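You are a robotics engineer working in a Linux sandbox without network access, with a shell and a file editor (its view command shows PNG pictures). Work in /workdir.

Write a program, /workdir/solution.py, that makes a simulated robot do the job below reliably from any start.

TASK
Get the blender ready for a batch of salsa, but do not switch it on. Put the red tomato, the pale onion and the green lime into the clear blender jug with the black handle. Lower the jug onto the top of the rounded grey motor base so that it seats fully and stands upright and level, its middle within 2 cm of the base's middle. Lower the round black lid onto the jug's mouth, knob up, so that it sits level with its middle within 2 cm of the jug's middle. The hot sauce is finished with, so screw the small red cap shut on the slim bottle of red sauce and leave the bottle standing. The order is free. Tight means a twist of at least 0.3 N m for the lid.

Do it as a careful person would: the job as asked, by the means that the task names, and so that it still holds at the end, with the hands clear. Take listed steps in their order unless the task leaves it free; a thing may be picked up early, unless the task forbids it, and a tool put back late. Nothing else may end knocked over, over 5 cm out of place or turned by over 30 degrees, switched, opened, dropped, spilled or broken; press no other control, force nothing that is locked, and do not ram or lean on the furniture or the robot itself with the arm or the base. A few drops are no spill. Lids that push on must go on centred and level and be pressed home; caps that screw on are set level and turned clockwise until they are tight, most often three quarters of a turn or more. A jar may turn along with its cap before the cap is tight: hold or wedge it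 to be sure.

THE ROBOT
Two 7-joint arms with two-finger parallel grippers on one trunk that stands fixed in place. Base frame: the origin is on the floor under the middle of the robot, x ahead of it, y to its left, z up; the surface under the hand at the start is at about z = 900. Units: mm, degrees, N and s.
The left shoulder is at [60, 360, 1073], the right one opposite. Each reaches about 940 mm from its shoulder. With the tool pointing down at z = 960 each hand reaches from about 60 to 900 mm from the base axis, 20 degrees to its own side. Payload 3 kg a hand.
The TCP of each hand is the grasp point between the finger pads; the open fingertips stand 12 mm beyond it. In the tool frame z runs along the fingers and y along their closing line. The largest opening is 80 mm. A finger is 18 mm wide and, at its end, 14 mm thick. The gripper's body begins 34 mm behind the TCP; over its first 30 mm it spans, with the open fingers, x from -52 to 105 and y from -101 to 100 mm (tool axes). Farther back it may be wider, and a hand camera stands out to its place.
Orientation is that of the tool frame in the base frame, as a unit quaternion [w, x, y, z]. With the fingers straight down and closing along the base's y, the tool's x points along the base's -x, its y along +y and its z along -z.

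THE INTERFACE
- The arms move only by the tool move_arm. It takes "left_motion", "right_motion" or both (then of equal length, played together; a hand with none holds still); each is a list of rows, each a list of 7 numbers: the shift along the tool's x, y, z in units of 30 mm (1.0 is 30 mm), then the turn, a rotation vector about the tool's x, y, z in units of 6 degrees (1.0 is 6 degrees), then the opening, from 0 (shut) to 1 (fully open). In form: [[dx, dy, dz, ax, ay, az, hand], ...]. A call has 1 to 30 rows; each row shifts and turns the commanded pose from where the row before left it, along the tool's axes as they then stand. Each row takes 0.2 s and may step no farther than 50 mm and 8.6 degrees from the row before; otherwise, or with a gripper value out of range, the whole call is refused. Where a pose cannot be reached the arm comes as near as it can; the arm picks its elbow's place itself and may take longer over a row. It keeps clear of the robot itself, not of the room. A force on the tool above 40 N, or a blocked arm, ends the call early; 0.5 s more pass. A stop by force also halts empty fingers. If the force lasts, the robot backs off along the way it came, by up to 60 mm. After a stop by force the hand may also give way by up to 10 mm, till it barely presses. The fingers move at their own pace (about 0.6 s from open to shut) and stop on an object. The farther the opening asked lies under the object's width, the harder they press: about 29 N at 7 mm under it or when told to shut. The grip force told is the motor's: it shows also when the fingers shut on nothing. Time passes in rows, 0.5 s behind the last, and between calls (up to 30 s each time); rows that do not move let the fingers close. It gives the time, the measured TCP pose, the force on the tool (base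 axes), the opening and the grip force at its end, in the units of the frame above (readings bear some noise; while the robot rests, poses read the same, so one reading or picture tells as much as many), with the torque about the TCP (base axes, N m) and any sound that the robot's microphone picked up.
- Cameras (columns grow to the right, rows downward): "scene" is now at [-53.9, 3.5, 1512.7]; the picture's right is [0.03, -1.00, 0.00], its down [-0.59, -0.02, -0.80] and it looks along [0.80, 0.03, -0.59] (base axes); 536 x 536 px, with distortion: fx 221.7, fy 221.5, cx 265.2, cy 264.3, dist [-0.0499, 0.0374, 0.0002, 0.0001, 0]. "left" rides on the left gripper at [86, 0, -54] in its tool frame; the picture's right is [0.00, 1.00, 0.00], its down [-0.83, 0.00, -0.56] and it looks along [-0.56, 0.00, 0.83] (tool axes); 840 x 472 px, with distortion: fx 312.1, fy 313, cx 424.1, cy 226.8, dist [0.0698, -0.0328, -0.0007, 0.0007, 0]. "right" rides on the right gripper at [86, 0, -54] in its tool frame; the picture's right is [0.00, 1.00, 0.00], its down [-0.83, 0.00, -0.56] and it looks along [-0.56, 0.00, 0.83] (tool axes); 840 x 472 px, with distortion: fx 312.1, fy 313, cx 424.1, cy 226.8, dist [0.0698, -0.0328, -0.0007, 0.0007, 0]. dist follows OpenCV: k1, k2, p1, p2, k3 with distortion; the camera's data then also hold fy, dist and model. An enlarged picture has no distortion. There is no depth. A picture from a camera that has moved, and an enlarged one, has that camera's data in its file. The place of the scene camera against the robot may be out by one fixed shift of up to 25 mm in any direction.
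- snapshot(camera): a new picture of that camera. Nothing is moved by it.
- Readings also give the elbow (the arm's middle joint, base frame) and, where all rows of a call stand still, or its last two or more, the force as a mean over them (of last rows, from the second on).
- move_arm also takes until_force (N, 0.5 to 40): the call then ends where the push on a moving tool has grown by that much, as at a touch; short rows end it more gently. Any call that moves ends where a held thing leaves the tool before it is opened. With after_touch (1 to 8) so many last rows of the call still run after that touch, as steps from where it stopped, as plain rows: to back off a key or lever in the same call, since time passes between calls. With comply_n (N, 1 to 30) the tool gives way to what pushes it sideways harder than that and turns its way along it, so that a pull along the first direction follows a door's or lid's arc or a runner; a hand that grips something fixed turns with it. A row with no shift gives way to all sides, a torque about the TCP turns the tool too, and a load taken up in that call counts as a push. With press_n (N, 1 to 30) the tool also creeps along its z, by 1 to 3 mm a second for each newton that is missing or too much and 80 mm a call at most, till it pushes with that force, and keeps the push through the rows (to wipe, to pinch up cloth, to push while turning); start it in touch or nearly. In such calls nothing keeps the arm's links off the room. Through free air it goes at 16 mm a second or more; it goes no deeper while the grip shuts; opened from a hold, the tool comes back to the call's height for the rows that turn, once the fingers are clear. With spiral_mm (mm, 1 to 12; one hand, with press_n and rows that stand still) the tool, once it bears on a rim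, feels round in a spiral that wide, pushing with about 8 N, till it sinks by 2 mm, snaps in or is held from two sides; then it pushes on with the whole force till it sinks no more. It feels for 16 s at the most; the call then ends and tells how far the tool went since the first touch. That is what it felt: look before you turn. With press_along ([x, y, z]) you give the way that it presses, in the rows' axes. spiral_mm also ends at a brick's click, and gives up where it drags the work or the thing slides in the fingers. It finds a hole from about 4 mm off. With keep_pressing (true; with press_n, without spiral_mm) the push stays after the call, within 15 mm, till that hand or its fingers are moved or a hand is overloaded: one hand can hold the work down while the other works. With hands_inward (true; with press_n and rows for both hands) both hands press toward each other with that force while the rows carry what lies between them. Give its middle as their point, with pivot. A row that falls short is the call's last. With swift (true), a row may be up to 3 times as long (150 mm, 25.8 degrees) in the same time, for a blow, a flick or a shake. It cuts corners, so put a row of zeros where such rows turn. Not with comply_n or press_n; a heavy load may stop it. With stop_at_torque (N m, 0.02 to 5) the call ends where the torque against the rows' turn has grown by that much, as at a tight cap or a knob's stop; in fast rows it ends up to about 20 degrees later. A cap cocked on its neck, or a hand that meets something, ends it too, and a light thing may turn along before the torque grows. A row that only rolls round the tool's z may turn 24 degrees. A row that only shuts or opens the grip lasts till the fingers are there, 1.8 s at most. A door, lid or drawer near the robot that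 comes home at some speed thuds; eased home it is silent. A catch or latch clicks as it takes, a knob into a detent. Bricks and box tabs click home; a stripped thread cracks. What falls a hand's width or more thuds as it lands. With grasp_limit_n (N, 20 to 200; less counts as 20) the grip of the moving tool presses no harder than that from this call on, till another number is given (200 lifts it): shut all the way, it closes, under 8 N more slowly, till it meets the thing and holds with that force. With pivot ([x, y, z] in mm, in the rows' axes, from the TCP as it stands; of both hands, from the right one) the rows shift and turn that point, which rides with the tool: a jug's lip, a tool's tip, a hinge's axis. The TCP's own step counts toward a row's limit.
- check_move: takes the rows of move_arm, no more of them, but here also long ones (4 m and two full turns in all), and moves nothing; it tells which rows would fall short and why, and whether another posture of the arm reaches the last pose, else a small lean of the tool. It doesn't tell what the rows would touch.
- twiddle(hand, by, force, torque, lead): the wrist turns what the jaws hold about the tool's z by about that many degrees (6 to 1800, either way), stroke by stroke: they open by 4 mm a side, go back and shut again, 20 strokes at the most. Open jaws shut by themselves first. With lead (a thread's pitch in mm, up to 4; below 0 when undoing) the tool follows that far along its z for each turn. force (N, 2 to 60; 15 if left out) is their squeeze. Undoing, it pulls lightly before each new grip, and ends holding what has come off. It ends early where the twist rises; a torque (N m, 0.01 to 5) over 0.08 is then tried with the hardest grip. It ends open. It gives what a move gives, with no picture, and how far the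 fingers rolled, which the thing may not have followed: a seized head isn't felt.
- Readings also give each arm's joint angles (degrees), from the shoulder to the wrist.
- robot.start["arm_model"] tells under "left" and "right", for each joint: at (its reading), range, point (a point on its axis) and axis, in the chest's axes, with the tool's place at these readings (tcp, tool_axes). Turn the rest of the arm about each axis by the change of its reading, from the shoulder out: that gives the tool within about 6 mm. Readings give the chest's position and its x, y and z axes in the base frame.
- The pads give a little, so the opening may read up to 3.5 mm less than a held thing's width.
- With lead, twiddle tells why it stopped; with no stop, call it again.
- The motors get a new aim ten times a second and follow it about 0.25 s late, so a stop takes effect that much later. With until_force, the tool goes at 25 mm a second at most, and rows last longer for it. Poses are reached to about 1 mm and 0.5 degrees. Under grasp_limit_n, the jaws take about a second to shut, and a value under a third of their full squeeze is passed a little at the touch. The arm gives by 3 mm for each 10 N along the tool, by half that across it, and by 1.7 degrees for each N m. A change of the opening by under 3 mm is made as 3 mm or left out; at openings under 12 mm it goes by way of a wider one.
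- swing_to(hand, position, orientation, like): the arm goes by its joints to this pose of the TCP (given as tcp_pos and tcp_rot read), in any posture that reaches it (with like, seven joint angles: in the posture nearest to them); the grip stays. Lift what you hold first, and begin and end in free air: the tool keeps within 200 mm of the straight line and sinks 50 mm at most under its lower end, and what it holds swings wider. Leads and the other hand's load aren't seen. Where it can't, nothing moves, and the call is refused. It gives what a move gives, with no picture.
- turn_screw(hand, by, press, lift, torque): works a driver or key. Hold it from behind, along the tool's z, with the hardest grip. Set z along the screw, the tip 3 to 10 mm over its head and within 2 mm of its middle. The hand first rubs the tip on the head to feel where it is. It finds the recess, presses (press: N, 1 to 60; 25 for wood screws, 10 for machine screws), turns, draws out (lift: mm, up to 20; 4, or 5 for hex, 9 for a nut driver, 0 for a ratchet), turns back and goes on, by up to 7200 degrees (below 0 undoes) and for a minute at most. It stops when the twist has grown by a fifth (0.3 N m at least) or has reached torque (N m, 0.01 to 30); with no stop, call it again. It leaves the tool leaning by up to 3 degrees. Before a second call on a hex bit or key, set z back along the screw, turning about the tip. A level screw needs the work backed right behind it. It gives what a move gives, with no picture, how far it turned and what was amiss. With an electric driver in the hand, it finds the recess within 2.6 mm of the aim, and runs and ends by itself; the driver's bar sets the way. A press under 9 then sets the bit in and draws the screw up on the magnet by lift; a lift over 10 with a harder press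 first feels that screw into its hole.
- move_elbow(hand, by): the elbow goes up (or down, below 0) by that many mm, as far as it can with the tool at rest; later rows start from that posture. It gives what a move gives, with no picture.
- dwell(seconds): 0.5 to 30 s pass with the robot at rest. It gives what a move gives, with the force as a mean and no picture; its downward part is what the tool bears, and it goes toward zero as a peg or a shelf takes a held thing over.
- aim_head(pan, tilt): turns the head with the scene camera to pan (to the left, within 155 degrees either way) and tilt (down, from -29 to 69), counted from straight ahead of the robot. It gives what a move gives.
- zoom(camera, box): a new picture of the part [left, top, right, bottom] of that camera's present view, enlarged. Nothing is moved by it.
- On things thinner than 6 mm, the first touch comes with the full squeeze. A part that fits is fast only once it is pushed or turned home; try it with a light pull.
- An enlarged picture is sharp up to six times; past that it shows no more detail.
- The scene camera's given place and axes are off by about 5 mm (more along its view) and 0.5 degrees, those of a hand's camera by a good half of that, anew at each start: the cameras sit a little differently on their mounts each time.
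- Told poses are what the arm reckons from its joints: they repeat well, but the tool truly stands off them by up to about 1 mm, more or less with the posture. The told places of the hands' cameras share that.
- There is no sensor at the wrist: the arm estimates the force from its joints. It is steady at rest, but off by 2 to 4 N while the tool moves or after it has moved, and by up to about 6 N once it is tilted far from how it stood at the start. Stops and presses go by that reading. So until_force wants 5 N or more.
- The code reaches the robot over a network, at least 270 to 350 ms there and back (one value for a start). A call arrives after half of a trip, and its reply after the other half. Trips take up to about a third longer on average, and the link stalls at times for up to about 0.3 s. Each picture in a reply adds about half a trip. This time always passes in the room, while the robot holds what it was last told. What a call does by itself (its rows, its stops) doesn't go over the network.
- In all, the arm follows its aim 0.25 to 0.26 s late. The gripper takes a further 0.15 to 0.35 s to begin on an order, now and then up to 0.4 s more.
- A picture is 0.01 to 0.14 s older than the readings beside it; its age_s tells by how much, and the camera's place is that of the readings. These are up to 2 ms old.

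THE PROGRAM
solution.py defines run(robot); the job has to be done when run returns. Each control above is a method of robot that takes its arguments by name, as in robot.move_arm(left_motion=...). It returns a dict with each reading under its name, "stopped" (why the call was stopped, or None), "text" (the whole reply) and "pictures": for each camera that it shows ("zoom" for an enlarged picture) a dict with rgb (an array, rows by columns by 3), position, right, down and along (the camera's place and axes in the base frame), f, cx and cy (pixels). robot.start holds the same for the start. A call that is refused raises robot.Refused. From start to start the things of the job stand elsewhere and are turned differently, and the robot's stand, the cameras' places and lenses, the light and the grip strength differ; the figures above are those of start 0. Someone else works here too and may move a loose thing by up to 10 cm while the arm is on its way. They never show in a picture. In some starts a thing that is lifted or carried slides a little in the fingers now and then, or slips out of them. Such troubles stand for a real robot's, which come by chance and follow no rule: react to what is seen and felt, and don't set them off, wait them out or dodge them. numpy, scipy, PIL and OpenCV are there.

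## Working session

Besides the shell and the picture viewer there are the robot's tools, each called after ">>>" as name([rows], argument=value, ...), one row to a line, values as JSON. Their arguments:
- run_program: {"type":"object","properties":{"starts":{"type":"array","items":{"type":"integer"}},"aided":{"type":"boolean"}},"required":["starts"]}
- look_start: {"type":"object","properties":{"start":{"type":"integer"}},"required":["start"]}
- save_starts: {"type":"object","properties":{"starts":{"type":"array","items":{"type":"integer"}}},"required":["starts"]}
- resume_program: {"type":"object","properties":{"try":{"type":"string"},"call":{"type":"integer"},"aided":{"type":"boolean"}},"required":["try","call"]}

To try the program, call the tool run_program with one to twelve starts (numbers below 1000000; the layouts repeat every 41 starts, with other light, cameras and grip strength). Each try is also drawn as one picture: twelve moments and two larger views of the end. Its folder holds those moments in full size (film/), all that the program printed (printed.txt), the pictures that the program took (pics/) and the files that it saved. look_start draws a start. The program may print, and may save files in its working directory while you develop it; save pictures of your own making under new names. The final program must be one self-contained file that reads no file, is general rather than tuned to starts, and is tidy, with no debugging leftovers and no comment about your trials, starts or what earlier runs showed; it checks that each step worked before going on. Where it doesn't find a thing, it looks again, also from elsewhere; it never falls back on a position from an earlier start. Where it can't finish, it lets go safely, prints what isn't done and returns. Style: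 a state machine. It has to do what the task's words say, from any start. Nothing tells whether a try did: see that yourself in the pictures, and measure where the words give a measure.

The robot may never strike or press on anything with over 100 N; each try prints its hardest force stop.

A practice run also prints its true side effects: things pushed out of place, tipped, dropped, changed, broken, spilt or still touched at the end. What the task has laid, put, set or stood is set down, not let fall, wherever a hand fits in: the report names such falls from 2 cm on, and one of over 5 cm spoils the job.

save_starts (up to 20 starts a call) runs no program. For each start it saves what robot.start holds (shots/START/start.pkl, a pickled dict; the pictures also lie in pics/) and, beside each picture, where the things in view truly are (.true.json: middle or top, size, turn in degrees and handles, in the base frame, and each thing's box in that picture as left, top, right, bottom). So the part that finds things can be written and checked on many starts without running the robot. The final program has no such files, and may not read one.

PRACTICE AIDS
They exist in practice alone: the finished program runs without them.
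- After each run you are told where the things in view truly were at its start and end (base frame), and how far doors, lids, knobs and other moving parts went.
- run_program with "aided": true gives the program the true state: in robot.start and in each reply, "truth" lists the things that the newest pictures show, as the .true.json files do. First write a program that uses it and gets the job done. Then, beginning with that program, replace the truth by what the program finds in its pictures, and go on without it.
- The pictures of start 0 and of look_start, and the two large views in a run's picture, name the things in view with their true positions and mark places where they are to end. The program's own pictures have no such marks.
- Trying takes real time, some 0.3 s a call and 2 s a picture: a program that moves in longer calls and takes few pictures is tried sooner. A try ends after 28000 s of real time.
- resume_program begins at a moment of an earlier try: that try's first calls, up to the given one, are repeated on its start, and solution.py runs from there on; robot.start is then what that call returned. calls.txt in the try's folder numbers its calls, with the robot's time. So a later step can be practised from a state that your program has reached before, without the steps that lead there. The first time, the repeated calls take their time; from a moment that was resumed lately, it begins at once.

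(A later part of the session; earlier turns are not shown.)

>>> run_program(starts=[3041,3042,3043,3044,3045,3046,3047,3048,3049,3050,3051,3052])

```text
start 3041: the program ran to its end; ended at 702 s after 210 calls; force stops 0; side effects: blender jug tipped; blender lid on the floor; blender jug was dropped, not set down; blender jug was let fall 10 cm into its place; picture: runs/066_start3041/film.png
truly, at the start (base frame, mm): tomato middle [403.0, -207.0, 925.0], turned 93.0 degrees; blender jug middle [649.0, 238.0, 1003.0], turned -90.0 degrees; onion middle [466.0, 58.0, 939.0], turned 14.0 degrees; lime middle [479.0, -180.0, 923.0], turned -79.0 degrees; blender middle [644.0, -57.0, 975.0], turned 28.0 degrees; blender lid middle [457.0, 264.0, 919.0], turned 75.0 degrees; hot sauce bottle middle [807.0, -170.0, 991.0], turned -125.0 degrees; blender drive middle [644.0, -57.0, 1046.0], turned to 0.0 degrees (shut 0.0, open 180.0); microwave time dial middle [433.0, 412.0, 1057.0], turned to 0.0 degrees (shut 0.0, open 330.0); blender speed dial middle [688.0, -139.0, 985.0], turned to 0.0 degrees (shut 0.0, open 120.0); microwave start button middle [442.0, 390.0, 949.0], slid to -0.0 (shut 0.0, open 2.0)
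truly, at the end (base frame, mm): tomato middle [403.0, -207.0, 925.0], turned 93.0 degrees; blender jug middle [646.0, 213.0, 951.0], turned -87.0 degrees; onion middle [466.0, 58.0, 939.0], turned 14.0 degrees; lime middle [479.0, -180.0, 923.0], turned -79.0 degrees; blender middle [644.0, -57.0, 975.0], turned 28.0 degrees; hot sauce bottle middle [806.0, -170.0, 991.0], turned -81.0 degrees; microwave time dial middle [433.0, 412.0, 1057.0], turned to 0.0 degrees (shut 0.0, open 330.0)
truly, parts that move: blender drive turns from 0 (shut) to 180 (open) degrees: 0 at the start, 0 to 0 on the way, 0 at the end; microwave time dial turns from 0 (shut) to 330 (open) degrees: 0 at the start, 0 to 0 on the way, 0 at the end; blender speed dial turns from 0 (shut) to 120 (open) degrees: 0 at the start, 0 to 0 on the way, 0 at the end; microwave start button slides from 0 (shut) to 2 (open) mm: -0 at the start, -0 to -0 on the way, -0 at the end; microwave stop button slides from 0 (shut) to 2 (open) mm: -0 at the start, -0 to -0 on the way, -0 at the end; microwave door turns from 0 (shut) to 100 (open) degrees: 0 at the start, 0 to 0 on the way, 0 at the end; microwave turntable turns from 0 (shut) to 90 (open) degrees: 0 at the start, 0 to 0 on the way, 0 at the end
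carry: the jug is not in the hand
reach: the jug is not where it was expected
Not done: the jug is not on the motor base; the onion is not in the jug; the lime is not in the jug; the tomato is not in the jug; the lid is not on the jug.

start 3042: the program ran to its end; ended at 512 s after 232 calls; force stops 0; side effects: none; picture: runs/066_start3042/film.png
truly, at the start (base frame, mm): tomato middle [536.0, -189.0, 925.0], turned 171.0 degrees; blender jug middle [830.0, 194.0, 1003.0], turned -90.0 degrees; onion middle [551.0, -7.0, 939.0], turned -130.0 degrees; lime middle [627.0, -137.0, 923.0], turned -42.0 degrees; blender middle [821.0, -92.0, 975.0], turned -108.0 degrees; blender lid middle [554.0, 186.0, 919.0], turned 14.0 degrees; hot sauce bottle middle [711.0, -257.0, 991.0], turned 142.0 degrees; microwave time dial middle [533.0, 362.0, 1057.0], turned to 0.0 degrees (shut 0.0, open 330.0)
truly, at the end (base frame, mm): tomato middle [833.0, -119.0, 1166.0], turned -151.0 degrees; blender jug middle [797.0, -96.0, 1153.0], turned -164.0 degrees; onion middle [804.0, -99.0, 1119.0], turned -29.0 degrees; lime middle [851.0, -68.0, 1138.0], turned -82.0 degrees; blender middle [821.0, -92.0, 975.0], turned -108.0 degrees; blender lid middle [821.0, -90.0, 1262.0], turned -3.0 degrees; hot sauce bottle middle [711.0, -254.0, 991.0], turned 138.0 degrees; microwave time dial middle [533.0, 362.0, 1057.0], turned to 0.0 degrees (shut 0.0, open 330.0)
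truly, parts that move: microwave time dial turns from 0 (shut) to 330 (open) degrees: 0 at the start, 0 to 0 on the way, 0 at the end; microwave start button slides from 0 (shut) to 2 (open) mm: -0 at the start, -0 to -0 on the way, -0 at the end; blender speed dial turns from 0 (shut) to 120 (open) degrees: 0 at the start, 0 to 0 on the way, 0 at the end; microwave stop button slides from 0 (shut) to 2 (open) mm: -0 at the start, -0 to -0 on the way, -0 at the end; blender drive turns from 0 (shut) to 180 (open) degrees: -0 at the start, -0 to -0 on the way, -0 at the end; microwave turntable turns from 0 (shut) to 90 (open) degrees: 0 at the start, 0 to 0 on the way, 0 at the end; microwave door turns from 0 (shut) to 100 (open) degrees: 0 at the start, 0 to 0 on the way, 0 at the end; right steel cupboard sliding door slides from 0 (shut) to 440 (open) mm: 0 at the start, 0 to 0 on the way, 0 at the end
The blender is ready and the sauce is shut.

start 3043: the program ran to its end; ended at 590 s after 303 calls; force stops 0; side effects: none; picture: runs/066_start3043/film.png
truly, at the start (base frame, mm): tomato middle [520.0, -314.0, 925.0], turned 90.0 degrees; blender jug middle [681.0, 138.0, 1003.0], turned -90.0 degrees; onion middle [429.0, -55.0, 939.0], turned -81.0 degrees; lime middle [446.0, -176.0, 923.0], turned -168.0 degrees; blender middle [615.0, -158.0, 975.0], turned -74.0 degrees; blender lid middle [525.0, 137.0, 919.0], turned 1.0 degrees; hot sauce bottle middle [597.0, -316.0, 991.0], turned 61.0 degrees; blender drive middle [615.0, -158.0, 1046.0], turned to -0.0 degrees (shut 0.0, open 180.0); microwave time dial middle [433.0, 312.0, 1057.0], turned to 0.0 degrees (shut 0.0, open 330.0); blender speed dial middle [526.0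, -184.0, 985.0], turned to 0.0 degrees (shut 0.0, open 120.0); microwave start button middle [442.0, 290.0, 949.0], slid to -0.0 (shut 0.0, open 2.0); microwave stop button middle [442.0, 334.0, 949.0], slid to -0.0 (shut 0.0, open 2.0)
truly, at the end (base frame, mm): tomato middle [675.0, -162.0, 1164.0], turned 111.0 degrees; blender jug middle [621.0, -151.0, 1153.0], turned 164.0 degrees; onion middle [647.0, -139.0, 1119.0], turned -111.0 degrees; lime middle [639.0, -195.0, 1137.0], turned 134.0 degrees; blender middle [618.0, -157.0, 975.0], turned -76.0 degrees; blender lid middle [644.0, -159.0, 1262.0], turned -7.0 degrees; hot sauce bottle middle [598.0, -316.0, 991.0], turned 47.0 degrees; microwave time dial middle [433.0, 312.0, 1057.0], turned to 0.0 degrees (shut 0.0, open 330.0); lid middle [598.0, -316.0, 1077.0], turned 16.0 degrees; microwave door middle [458.0, 556.0, 1051.0], turned to 0.0 degrees (shut 0.0, open 100.0)
truly, parts that move: blender drive turns from 0 (shut) to 180 (open) degrees: -0 at the start, -0.1 to -0 on the way, -0.1 at the end; microwave time dial turns from 0 (shut) to 330 (open) degrees: 0 at the start, 0 to 0 on the way, 0 at the end; blender speed dial turns from 0 (shut) to 120 (open) degrees: 0 at the start, 0 to 0 on the way, 0 at the end; microwave start button slides from 0 (shut) to 2 (open) mm: -0 at the start, -0 to -0 on the way, -0 at the end; microwave stop button slides from 0 (shut) to 2 (open) mm: -0 at the start, -0 to -0 on the way, -0 at the end; microwave door turns from 0 (shut) to 100 (open) degrees: 0 at the start, 0 to 0 on the way, 0 at the end; microwave turntable turns from 0 (shut) to 90 (open) degrees: 0 at the start, 0 to 0 on the way, 0 at the end; right steel cupboard sliding door slides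 from 0 (shut) to 440 (open) mm: 0 at the start, 0 to 0 on the way, 0 at the end
survey: the right arm took another posture
The blender is ready and the sauce is shut.

start 3044: the program ran to its end; ended at 514 s after 251 calls; force stops 0; side effects: none; picture: runs/066_start3044/film.png
truly, at the start (base frame, mm): tomato middle [496.0, -238.0, 925.0], turned 163.0 degrees; blender jug middle [692.0, 118.0, 1003.0], turned -90.0 degrees; onion middle [490.0, -20.0, 939.0], turned -90.0 degrees; lime middle [505.0, -149.0, 923.0], turned 162.0 degrees; blender middle [670.0, -140.0, 975.0], turned -90.0 degrees; blender lid middle [531.0, 158.0, 919.0], turned 178.0 degrees; hot sauce bottle middle [693.0, -303.0, 991.0], turned 163.0 degrees; microwave time dial middle [483.0, 311.0, 1057.0], turned to 0.0 degrees (shut 0.0, open 330.0); microwave start button middle [492.0, 289.0, 949.0], slid to -0.0 (shut 0.0, open 2.0); microwave stop button middle [492.0, 333.0, 949.0], slid to -0.0 (shut 0.0, open 2.0)
truly, at the end (base frame, mm): tomato middle [698.0, -145.0, 1167.0], turned -101.0 degrees; blender jug middle [645.0, -149.0, 1153.0], turned -159.0 degrees; onion middle [672.0, -122.0, 1119.0], turned -155.0 degrees; lime middle [669.0, -176.0, 1138.0], turned -178.0 degrees; blender middle [670.0, -140.0, 975.0], turned -90.0 degrees; blender lid middle [668.0, -140.0, 1262.0], turned 126.0 degrees; hot sauce bottle middle [695.0, -304.0, 991.0], turned 172.0 degrees; microwave time dial middle [483.0, 311.0, 1057.0], turned to 0.0 degrees (shut 0.0, open 330.0)
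truly, parts that move: microwave time dial turns from 0 (shut) to 330 (open) degrees: 0 at the start, 0 to 0 on the way, 0 at the end; microwave start button slides from 0 (shut) to 2 (open) mm: -0 at the start, -0 to -0 on the way, -0 at the end; microwave stop button slides from 0 (shut) to 2 (open) mm: -0 at the start, -0 to -0 on the way, -0 at the end; blender drive turns from 0 (shut) to 180 (open) degrees: -0 at the start, -0 to -0 on the way, 0 at the end; blender speed dial turns from 0 (shut) to 120 (open) degrees: 0 at the start, 0 to 0 on the way, 0 at the end; microwave door turns from 0 (shut) to 100 (open) degrees: 0 at the start, 0 to 0 on the way, 0 at the end; microwave turntable turns from 0 (shut) to 90 (open) degrees: 0 at the start, 0 to 0 on the way, 0 at the end; right steel cupboard sliding door slides from 0 (shut) to 440 (open) mm: 0 at the start, 0 to 0 on the way, 0 at the end
The blender is ready and the sauce is shut.

start 3045: the program ran to its end; ended at 423 s after 194 calls; force stops 0; side effects: none; picture: runs/066_start3045/film.png
truly, at the start (base frame, mm): tomato middle [567.0, -238.0, 925.0], turned -74.0 degrees; blender jug middle [755.0, 136.0, 1003.0], turned -90.0 degrees; onion middle [476.0, 27.0, 939.0], turned -7.0 degrees; lime middle [442.0, -118.0, 923.0], turned -64.0 degrees; blender middle [781.0, -70.0, 975.0], turned -180.0 degrees; blender lid middle [482.0, 215.0, 919.0], turned 1.0 degrees; hot sauce bottle middle [631.0, -119.0, 991.0], turned -57.0 degrees; microwave time dial middle [433.0, 362.0, 1057.0], turned to 0.0 degrees (shut 0.0, open 330.0); blender drive middle [781.0, -70.0, 1046.0], turned to -0.0 degrees (shut 0.0, open 180.0)
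truly, at the end (base frame, mm): tomato middle [788.0, -101.0, 1168.0], turned 22.0 degrees; blender jug middle [779.0, -98.0, 1153.0], turned -93.0 degrees; onion middle [760.0, -79.0, 1119.0], turned 57.0 degrees; lime middle [812.0, -63.0, 1143.0], turned -43.0 degrees; blender middle [781.0, -70.0, 975.0], turned -180.0 degrees; blender lid middle [779.0, -75.0, 1262.0], turned -23.0 degrees; hot sauce bottle middle [631.0, -121.0, 991.0], turned -56.0 degrees; microwave time dial middle [433.0, 362.0, 1057.0], turned to 0.0 degrees (shut 0.0, open 330.0)
truly, parts that move: microwave time dial turns from 0 (shut) to 330 (open) degrees: 0 at the start, 0 to 0 on the way, 0 at the end; blender drive turns from 0 (shut) to 180 (open) degrees: -0 at the start, -0 to -0 on the way, -0 at the end; blender speed dial turns from 0 (shut) to 120 (open) degrees: 0 at the start, 0 to 0 on the way, 0 at the end; microwave start button slides from 0 (shut) to 2 (open) mm: -0 at the start, -0 to -0 on the way, -0 at the end; microwave stop button slides from 0 (shut) to 2 (open) mm: -0 at the start, -0 to -0 on the way, -0 at the end; microwave turntable turns from 0 (shut) to 90 (open) degrees: 0 at the start, 0 to 0 on the way, 0 at the end; right steel cupboard sliding door slides from 0 (shut) to 440 (open) mm: 0 at the start, 0 to 0 on the way, 0 at the end; microwave door turns from 0 (shut) to 100 (open) degrees: 0 at the start, 0 to 0 on the way, 0 at the end
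The blender is ready and the sauce is shut.

start 3046: the program ran to its end; ended at 421 s after 199 calls; force stops 0; side effects: none; picture: runs/066_start3046/film.png
truly, at the start (base frame, mm): tomato middle [397.0, -169.0, 925.0], turned 168.0 degrees; blender jug middle [854.0, 121.0, 1003.0], turned -90.0 degrees; onion middle [398.0, 99.0, 939.0], turned 3.0 degrees; lime middle [402.0, -74.0, 923.0], turned -93.0 degrees; blender middle [587.0, -67.0, 975.0], turned 3.0 degrees; blender lid middle [471.0, 272.0, 919.0], turned -86.0 degrees; hot sauce bottle middle [564.0, -215.0, 991.0], turned 99.0 degrees; microwave time dial middle [433.0, 411.0, 1057.0], turned to 0.0 degrees (shut 0.0, open 330.0); blender drive middle [587.0, -67.0, 1046.0], turned to -0.4 degrees (shut 0.0, open 180.0); blender speed dial middle [592.0, -159.0, 985.0], turned to 0.0 degrees (shut 0.0, open 120.0); microwave start button middle [442.0, 389.0, 949.0], slid to -0.0 (shut 0.0, open 2.0); microwave stop button middle [442.0, 433.0, 949.0], slid to -0.0 (shut 0.0, open 2.0)
truly, at the end (base frame, mm): tomato middle [588.0, -66.0, 1172.0], turned 167.0 degrees; blender jug middle [561.0, -70.0, 1153.0], turned -176.0 degrees; onion middle [569.0, -55.0, 1119.0], turned -51.0 degrees; lime middle [621.0, -81.0, 1134.0], turned -126.0 degrees; blender middle [587.0, -67.0, 975.0], turned 3.0 degrees; blender lid middle [587.0, -67.0, 1262.0], turned -89.0 degrees; hot sauce bottle middle [563.0, -212.0, 991.0], turned 103.0 degrees; microwave time dial middle [433.0, 411.0, 1057.0], turned to 0.0 degrees (shut 0.0, open 330.0); lid middle [563.0, -212.0, 1078.0], turned 16.0 degrees
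truly, parts that move: microwave time dial turns from 0 (shut) to 330 (open) degrees: 0 at the start, 0 to 0 on the way, 0 at the end; blender drive turns from 0 (shut) to 180 (open) degrees: -0.4 at the start, -0.4 to -0.4 on the way, -0.4 at the end; blender speed dial turns from 0 (shut) to 120 (open) degrees: 0 at the start, 0 to 0 on the way, 0 at the end; microwave start button slides from 0 (shut) to 2 (open) mm: -0 at the start, -0 to -0 on the way, -0 at the end; microwave stop button slides from 0 (shut) to 2 (open) mm: -0 at the start, -0 to -0 on the way, -0 at the end; right wall cupboard door turns from 0 (shut) to 108 (open) degrees: 0 at the start, 0 to 0 on the way, 0 at the end; right steel cupboard sliding door slides from 0 (shut) to 440 (open) mm: 0 at the start, 0 to 0 on the way, 0 at the end; microwave door turns from 0 (shut) to 100 (open) degrees: 0 at the start, 0 to 0 on the way, 0 at the end
The blender is ready and the sauce is shut.

start 3047: the program ran to its end; ended at 494 s after 240 calls; force stops 0; side effects: none; picture: runs/066_start3047/film.png
truly, at the start (base frame, mm): tomato middle [536.0, -237.0, 925.0], turned -177.0 degrees; blender jug middle [912.0, 37.0, 1003.0], turned -90.0 degrees; onion middle [511.0, -12.0, 939.0], turned 64.0 degrees; lime middle [471.0, -126.0, 923.0], turned 30.0 degrees; blender middle [701.0, -59.0, 975.0], turned 128.0 degrees; blender lid middle [568.0, 226.0, 919.0], turned 64.0 degrees; hot sauce bottle middle [635.0, -234.0, 991.0], turned 66.0 degrees; microwave time dial middle [483.0, 361.0, 1057.0], turned to 0.0 degrees (shut 0.0, open 330.0); blender drive middle [701.0, -59.0, 1046.0], turned to 0.5 degrees (shut 0.0, open 180.0)
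truly, at the end (base frame, mm): tomato middle [714.0, -37.0, 1165.0], turned -8.0 degrees; blender jug middle [681.0, -76.0, 1153.0], turned -144.0 degrees; onion middle [681.0, -52.0, 1118.0], turned 82.0 degrees; lime middle [735.0, -76.0, 1133.0], turned 77.0 degrees; blender middle [701.0, -59.0, 975.0], turned 128.0 degrees; blender lid middle [703.0, -61.0, 1262.0], turned 49.0 degrees; hot sauce bottle middle [634.0, -233.0, 991.0], turned 100.0 degrees; microwave time dial middle [483.0, 361.0, 1057.0], turned to 0.0 degrees (shut 0.0, open 330.0)
truly, parts that move: microwave time dial turns from 0 (shut) to 330 (open) degrees: 0 at the start, 0 to 0 on the way, 0 at the end; blender drive turns from 0 (shut) to 180 (open) degrees: 0.5 at the start, 0.5 to 0.5 on the way, 0.5 at the end; microwave start button slides from 0 (shut) to 2 (open) mm: -0 at the start, -0 to -0 on the way, -0 at the end; microwave stop button slides from 0 (shut) to 2 (open) mm: -0 at the start, -0 to -0 on the way, -0 at the end; blender speed dial turns from 0 (shut) to 120 (open) degrees: 0 at the start, 0 to 0 on the way, 0 at the end; right steel cupboard sliding door slides from 0 (shut) to 440 (open) mm: 0 at the start, 0 to 0 on the way, 0 at the end; microwave door turns from 0 (shut) to 100 (open) degrees: 0 at the start, 0 to 0 on the way, 0 at the end; microwave turntable turns from 0 (shut) to 90 (open) degrees: 0 at the start, 0 to 0 on the way, 0 at the end
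The blender is ready and the sauce is shut.

start 3048: the program ran to its end; ended at 394 s after 198 calls; force stops 0; side effects: none; picture: runs/066_start3048/film.png
truly, at the start (base frame, mm): tomato middle [421.0, -267.0, 925.0], turned 40.0 degrees; blender jug middle [821.0, 118.0, 1003.0], turned -90.0 degrees; onion middle [591.0, 93.0, 939.0], turned 108.0 degrees; lime middle [409.0, 3.0, 923.0], turned 83.0 degrees; blender middle [592.0, -89.0, 975.0], turned -26.0 degrees; blender lid middle [425.0, 214.0, 919.0], turned -94.0 degrees; hot sauce bottle middle [640.0, -278.0, 991.0], turned -79.0 degrees; microwave time dial middle [433.0, 361.0, 1057.0], turned to 0.0 degrees (shut 0.0, open 330.0); blender drive middle [592.0, -89.0, 1046.0], turned to -0.0 degrees (shut 0.0, open 180.0); blender speed dial middle [551.0, -172.0, 985.0], turned to 0.0 degrees (shut 0.0, open 120.0); microwave start button middle [442.0, 339.0, 949.0], slid to -0.0 (shut 0.0, open 2.0)
truly, at the end (base frame, mm): tomato middle [593.0, -125.0, 1162.0], turned -2.0 degrees; blender jug middle [575.0, -111.0, 1153.0], turned -131.0 degrees; onion middle [571.0, -90.0, 1119.0], turned 114.0 degrees; lime middle [629.0, -93.0, 1130.0], turned 110.0 degrees; blender middle [592.0, -89.0, 975.0], turned -26.0 degrees; blender lid middle [592.0, -92.0, 1262.0], turned -105.0 degrees; hot sauce bottle middle [641.0, -277.0, 991.0], turned -82.0 degrees; microwave time dial middle [433.0, 361.0, 1057.0], turned to 0.0 degrees (shut 0.0, open 330.0)
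truly, parts that move: microwave time dial turns from 0 (shut) to 330 (open) degrees: 0 at the start, 0 to 0 on the way, 0 at the end; blender drive turns from 0 (shut) to 180 (open) degrees: -0 at the start, -0 to -0 on the way, -0 at the end; blender speed dial turns from 0 (shut) to 120 (open) degrees: 0 at the start, 0 to 0 on the way, 0 at the end; microwave start button slides from 0 (shut) to 2 (open) mm: -0 at the start, -0 to -0 on the way, -0 at the end; microwave stop button slides from 0 (shut) to 2 (open) mm: -0 at the start, -0 to -0 on the way, -0 at the end; right steel cupboard sliding door slides from 0 (shut) to 440 (open) mm: 0 at the start, 0 to 0 on the way, 0 at the end; microwave door turns from 0 (shut) to 100 (open) degrees: 0 at the start, 0 to 0 on the way, 0 at the end; microwave turntable turns from 0 (shut) to 90 (open) degrees: 0 at the start, 0 to 0 on the way, 0 at the end
The blender is ready and the sauce is shut.

start 3049: the program ran to its end; ended at 412 s after 196 calls; force stops 0; side effects: none; picture: runs/066_start3049/film.png
truly, at the start (base frame, mm): tomato middle [397.0, -219.0, 925.0], turned -73.0 degrees; blender jug middle [658.0, 138.0, 1003.0], turned -90.0 degrees; onion middle [458.0, -38.0, 939.0], turned -5.0 degrees; lime middle [485.0, -164.0, 923.0], turned -94.0 degrees; blender middle [701.0, -106.0, 975.0], turned 29.0 degrees; blender lid middle [468.0, 111.0, 919.0], turned -6.0 degrees; hot sauce bottle middle [547.0, -291.0, 991.0], turned 11.0 degrees; microwave time dial middle [433.0, 312.0, 1057.0], turned to 0.0 degrees (shut 0.0, open 330.0); microwave start button middle [442.0, 290.0, 949.0], slid to -0.0 (shut 0.0, open 2.0); blender drive middle [701.0, -106.0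, 1046.0], turned to -0.0 degrees (shut 0.0, open 180.0); microwave stop button middle [442.0, 334.0, 949.0], slid to -0.0 (shut 0.0, open 2.0)
truly, at the end (base frame, mm): tomato middle [709.0, -135.0, 1164.0], turned -99.0 degrees; blender jug middle [678.0, -114.0, 1153.0], turned -165.0 degrees; onion middle [681.0, -103.0, 1119.0], turned 28.0 degrees; lime middle [737.0, -106.0, 1136.0], turned -77.0 degrees; blender middle [701.0, -106.0, 975.0], turned 29.0 degrees; blender lid middle [702.0, -107.0, 1262.0], turned -1.0 degrees; hot sauce bottle middle [547.0, -290.0, 991.0], turned 11.0 degrees; microwave time dial middle [433.0, 312.0, 1057.0], turned to 0.0 degrees (shut 0.0, open 330.0); lid middle [547.0, -290.0, 1078.0], turned 19.0 degrees; microwave door middle [458.0, 556.0, 1051.0], turned to 0.0 degrees (shut 0.0, open 100.0)
truly, parts that move: microwave time dial turns from 0 (shut) to 330 (open) degrees: 0 at the start, 0 to 0 on the way, 0 at the end; microwave start button slides from 0 (shut) to 2 (open) mm: -0 at the start, -0 to -0 on the way, -0 at the end; blender drive turns from 0 (shut) to 180 (open) degrees: -0 at the start, -0 to -0 on the way, -0 at the end; microwave stop button slides from 0 (shut) to 2 (open) mm: -0 at the start, -0 to -0 on the way, -0 at the end; microwave door turns from 0 (shut) to 100 (open) degrees: 0 at the start, 0 to 0 on the way, 0 at the end; blender speed dial turns from 0 (shut) to 120 (open) degrees: 0 at the start, 0 to 0 on the way, 0 at the end; microwave turntable turns from 0 (shut) to 90 (open) degrees: 0 at the start, 0 to 0 on the way, 0 at the end; right steel cupboard sliding door slides from 0 (shut) to 440 (open) mm: 0 at the start, 0 to 0 on the way, 0 at the end
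The blender is ready and the sauce is shut.

start 3050: the program ran to its end; ended at 522 s after 239 calls; force stops 0; side effects: none; picture: runs/066_start3050/film.png
truly, at the start (base frame, mm): tomato middle [575.0, -165.0, 925.0], turned 119.0 degrees; blender jug middle [769.0, 138.0, 1003.0], turned -90.0 degrees; onion middle [589.0, 45.0, 939.0], turned -99.0 degrees; lime middle [575.0, -51.0, 923.0], turned -1.0 degrees; blender middle [733.0, -131.0, 975.0], turned -178.0 degrees; blender lid middle [423.0, 167.0, 919.0], turned -2.0 degrees; hot sauce bottle middle [465.0, -247.0, 991.0], turned -113.0 degrees; microwave time dial middle [433.0, 362.0, 1057.0], turned to 0.0 degrees (shut 0.0, open 330.0); blender drive middle [733.0, -131.0, 1046.0], turned to -0.0 degrees (shut 0.0, open 180.0)
truly, at the end (base frame, mm): tomato middle [734.0, -138.0, 1173.0], turned 138.0 degrees; blender jug middle [707.0, -141.0, 1153.0], turned -164.0 degrees; onion middle [742.0, -152.0, 1119.0], turned -121.0 degrees; lime middle [710.0, -104.0, 1134.0], turned 20.0 degrees; blender middle [733.0, -131.0, 975.0], turned -178.0 degrees; blender lid middle [732.0, -135.0, 1262.0], turned -25.0 degrees; hot sauce bottle middle [463.0, -248.0, 991.0], turned -119.0 degrees; lid middle [463.0, -248.0, 1078.0], turned -4.0 degrees; microwave time dial middle [433.0, 362.0, 1057.0], turned to 0.0 degrees (shut 0.0, open 330.0)
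truly, parts that move: microwave time dial turns from 0 (shut) to 330 (open) degrees: 0 at the start, 0 to 0 on the way, 0 at the end; blender drive turns from 0 (shut) to 180 (open) degrees: -0 at the start, -0 to -0 on the way, -0 at the end; blender speed dial turns from 0 (shut) to 120 (open) degrees: 0 at the start, 0 to 0 on the way, 0 at the end; microwave start button slides from 0 (shut) to 2 (open) mm: -0 at the start, -0 to -0 on the way, -0 at the end; microwave stop button slides from 0 (shut) to 2 (open) mm: -0 at the start, -0 to -0 on the way, -0 at the end; microwave turntable turns from 0 (shut) to 90 (open) degrees: 0 at the start, 0 to 0 on the way, 0 at the end; right steel cupboard sliding door slides from 0 (shut) to 440 (open) mm: 0 at the start, 0 to 0 on the way, 0 at the end; microwave door turns from 0 (shut) to 100 (open) degrees: 0 at the start, 0 to 0 on the way, 0 at the end
The blender is ready and the sauce is shut.

start 3051: the program ran to its end; ended at 442 s after 217 calls; force stops 0; side effects: none; picture: runs/066_start3051/film.png
truly, at the start (base frame, mm): tomato middle [485.0, -294.0, 925.0], turned -173.0 degrees; blender jug middle [657.0, 137.0, 1003.0], turned -90.0 degrees; onion middle [451.0, -49.0, 939.0], turned -61.0 degrees; lime middle [412.0, -171.0, 923.0], turned 126.0 degrees; blender middle [732.0, -164.0, 975.0], turned -167.0 degrees; blender lid middle [467.0, 159.0, 919.0], turned 158.0 degrees; hot sauce bottle middle [497.0, -164.0, 991.0], turned -130.0 degrees; microwave time dial middle [433.0, 311.0, 1057.0], turned to 0.0 degrees (shut 0.0, open 330.0); microwave start button middle [442.0, 289.0, 949.0], slid to -0.0 (shut 0.0, open 2.0)
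truly, at the end (base frame, mm): tomato middle [751.0, -143.0, 1164.0], turned -101.0 degrees; blender jug middle [733.0, -187.0, 1153.0], turned -81.0 degrees; onion middle [711.0, -152.0, 1119.0], turned -54.0 degrees; lime middle [762.0, -181.0, 1127.0], turned 84.0 degrees; blender middle [732.0, -164.0, 975.0], turned -167.0 degrees; blender lid middle [730.0, -162.0, 1262.0], turned 124.0 degrees; hot sauce bottle middle [497.0, -160.0, 991.0], turned -141.0 degrees; microwave time dial middle [433.0, 311.0, 1057.0], turned to 0.0 degrees (shut 0.0, open 330.0); lid middle [497.0, -160.0, 1078.0], turned 2.0 degrees; microwave door middle [458.0, 556.0, 1051.0], turned to 0.0 degrees (shut 0.0, open 100.0)
truly, parts that move: microwave time dial turns from 0 (shut) to 330 (open) degrees: 0 at the start, 0 to 0 on the way, 0 at the end; microwave start button slides from 0 (shut) to 2 (open) mm: -0 at the start, -0 to -0 on the way, -0 at the end; microwave door turns from 0 (shut) to 100 (open) degrees: 0 at the start, 0 to 0 on the way, 0 at the end; blender drive turns from 0 (shut) to 180 (open) degrees: -0 at the start, -0 to -0 on the way, -0 at the end; blender speed dial turns from 0 (shut) to 120 (open) degrees: 0 at the start, 0 to 0 on the way, 0 at the end; microwave stop button slides from 0 (shut) to 2 (open) mm: -0 at the start, -0 to -0 on the way, -0 at the end; microwave turntable turns from 0 (shut) to 90 (open) degrees: 0 at the start, 0 to 0 on the way, 0 at the end; right steel cupboard sliding door slides from 0 (shut) to 440 (open) mm: 0 at the start, 0 to 0 on the way, 0 at the end
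The blender is ready and the sauce is shut.

start 3052: the program ran to its end; ended at 509 s after 237 calls; force stops 0; side effects: none; picture: runs/066_start3052/film.png
truly, at the start (base frame, mm): tomato middle [408.0, -180.0, 925.0], turned -40.0 degrees; blender jug middle [645.0, 75.0, 1003.0], turned -90.0 degrees; onion middle [621.0, -99.0, 939.0], turned 106.0 degrees; lime middle [457.0, -73.0, 923.0], turned 102.0 degrees; blender middle [851.0, -26.0, 975.0], turned 39.0 degrees; blender lid middle [471.0, 225.0, 919.0], turned 88.0 degrees; hot sauce bottle middle [638.0, -251.0, 991.0], turned -14.0 degrees; microwave time dial middle [433.0, 362.0, 1057.0], turned to 0.0 degrees (shut 0.0, open 330.0)
truly, at the end (base frame, mm): tomato middle [853.0, -29.0, 1176.0], turned -63.0 degrees; blender jug middle [844.0, -52.0, 1153.0], turned -101.0 degrees; onion middle [865.0, -39.0, 1119.0], turned 113.0 degrees; lime middle [822.0, -2.0, 1135.0], turned -120.0 degrees; blender middle [851.0, -26.0, 975.0], turned 39.0 degrees; blender lid middle [850.0, -28.0, 1262.0], turned 70.0 degrees; hot sauce bottle middle [643.0, -246.0, 991.0], turned -21.0 degrees; microwave time dial middle [433.0, 362.0, 1057.0], turned to 0.0 degrees (shut 0.0, open 330.0)
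truly, parts that move: microwave time dial turns from 0 (shut) to 330 (open) degrees: 0 at the start, 0 to 0 on the way, 0 at the end; blender drive turns from 0 (shut) to 180 (open) degrees: -0 at the start, -0 to -0 on the way, 0 at the end; microwave start button slides from 0 (shut) to 2 (open) mm: -0 at the start, -0 to -0 on the way, -0 at the end; microwave stop button slides from 0 (shut) to 2 (open) mm: -0 at the start, -0 to -0 on the way, -0 at the end; microwave door turns from 0 (shut) to 100 (open) degrees: 0 at the start, 0 to 0 on the way, 0 at the end; microwave turntable turns from 0 (shut) to 90 (open) degrees: 0 at the start, 0 to 0 on the way, 0 at the end; blender speed dial turns from 0 (shut) to 120 (open) degrees: 0 at the start, 0 to 0 on the way, 0 at the end; right steel cupboard sliding door slides from 0 (shut) to 440 (open) mm: 0 at the start, 0 to 0 on the way, 0 at the end
The blender is ready and the sauce is shut.
```

```bash
cd /workdir; cmp solution.py dev/final_v4.py && echo same; ls runs | tail -15; ls runs/066_start3043 runs/066_start3043/film | head -40; cat runs/066_start3043/printed.txt
```

```text
same
064_start3039
064_start3040
065_start3035
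066_start3041
066_start3042
066_start3043
066_start3044
066_start3045
066_start3046
066_start3047
066_start3048
066_start3049
066_start3050
066_start3051
066_start3052
runs/066_start3043:
calls.txt
film
film.png
pics
printed.txt
solution.py

runs/066_start3043/film:
00_0s.png
01_55s.png
02_78s.png
03_110s.png
04_142s.png
05_171s.png
06_215s.png
07_254s.png
08_324s.png
09_406s.png
10_481s.png
11_590s.png
survey: the right arm took another posture
The blender is ready and the sauce is shut.
```

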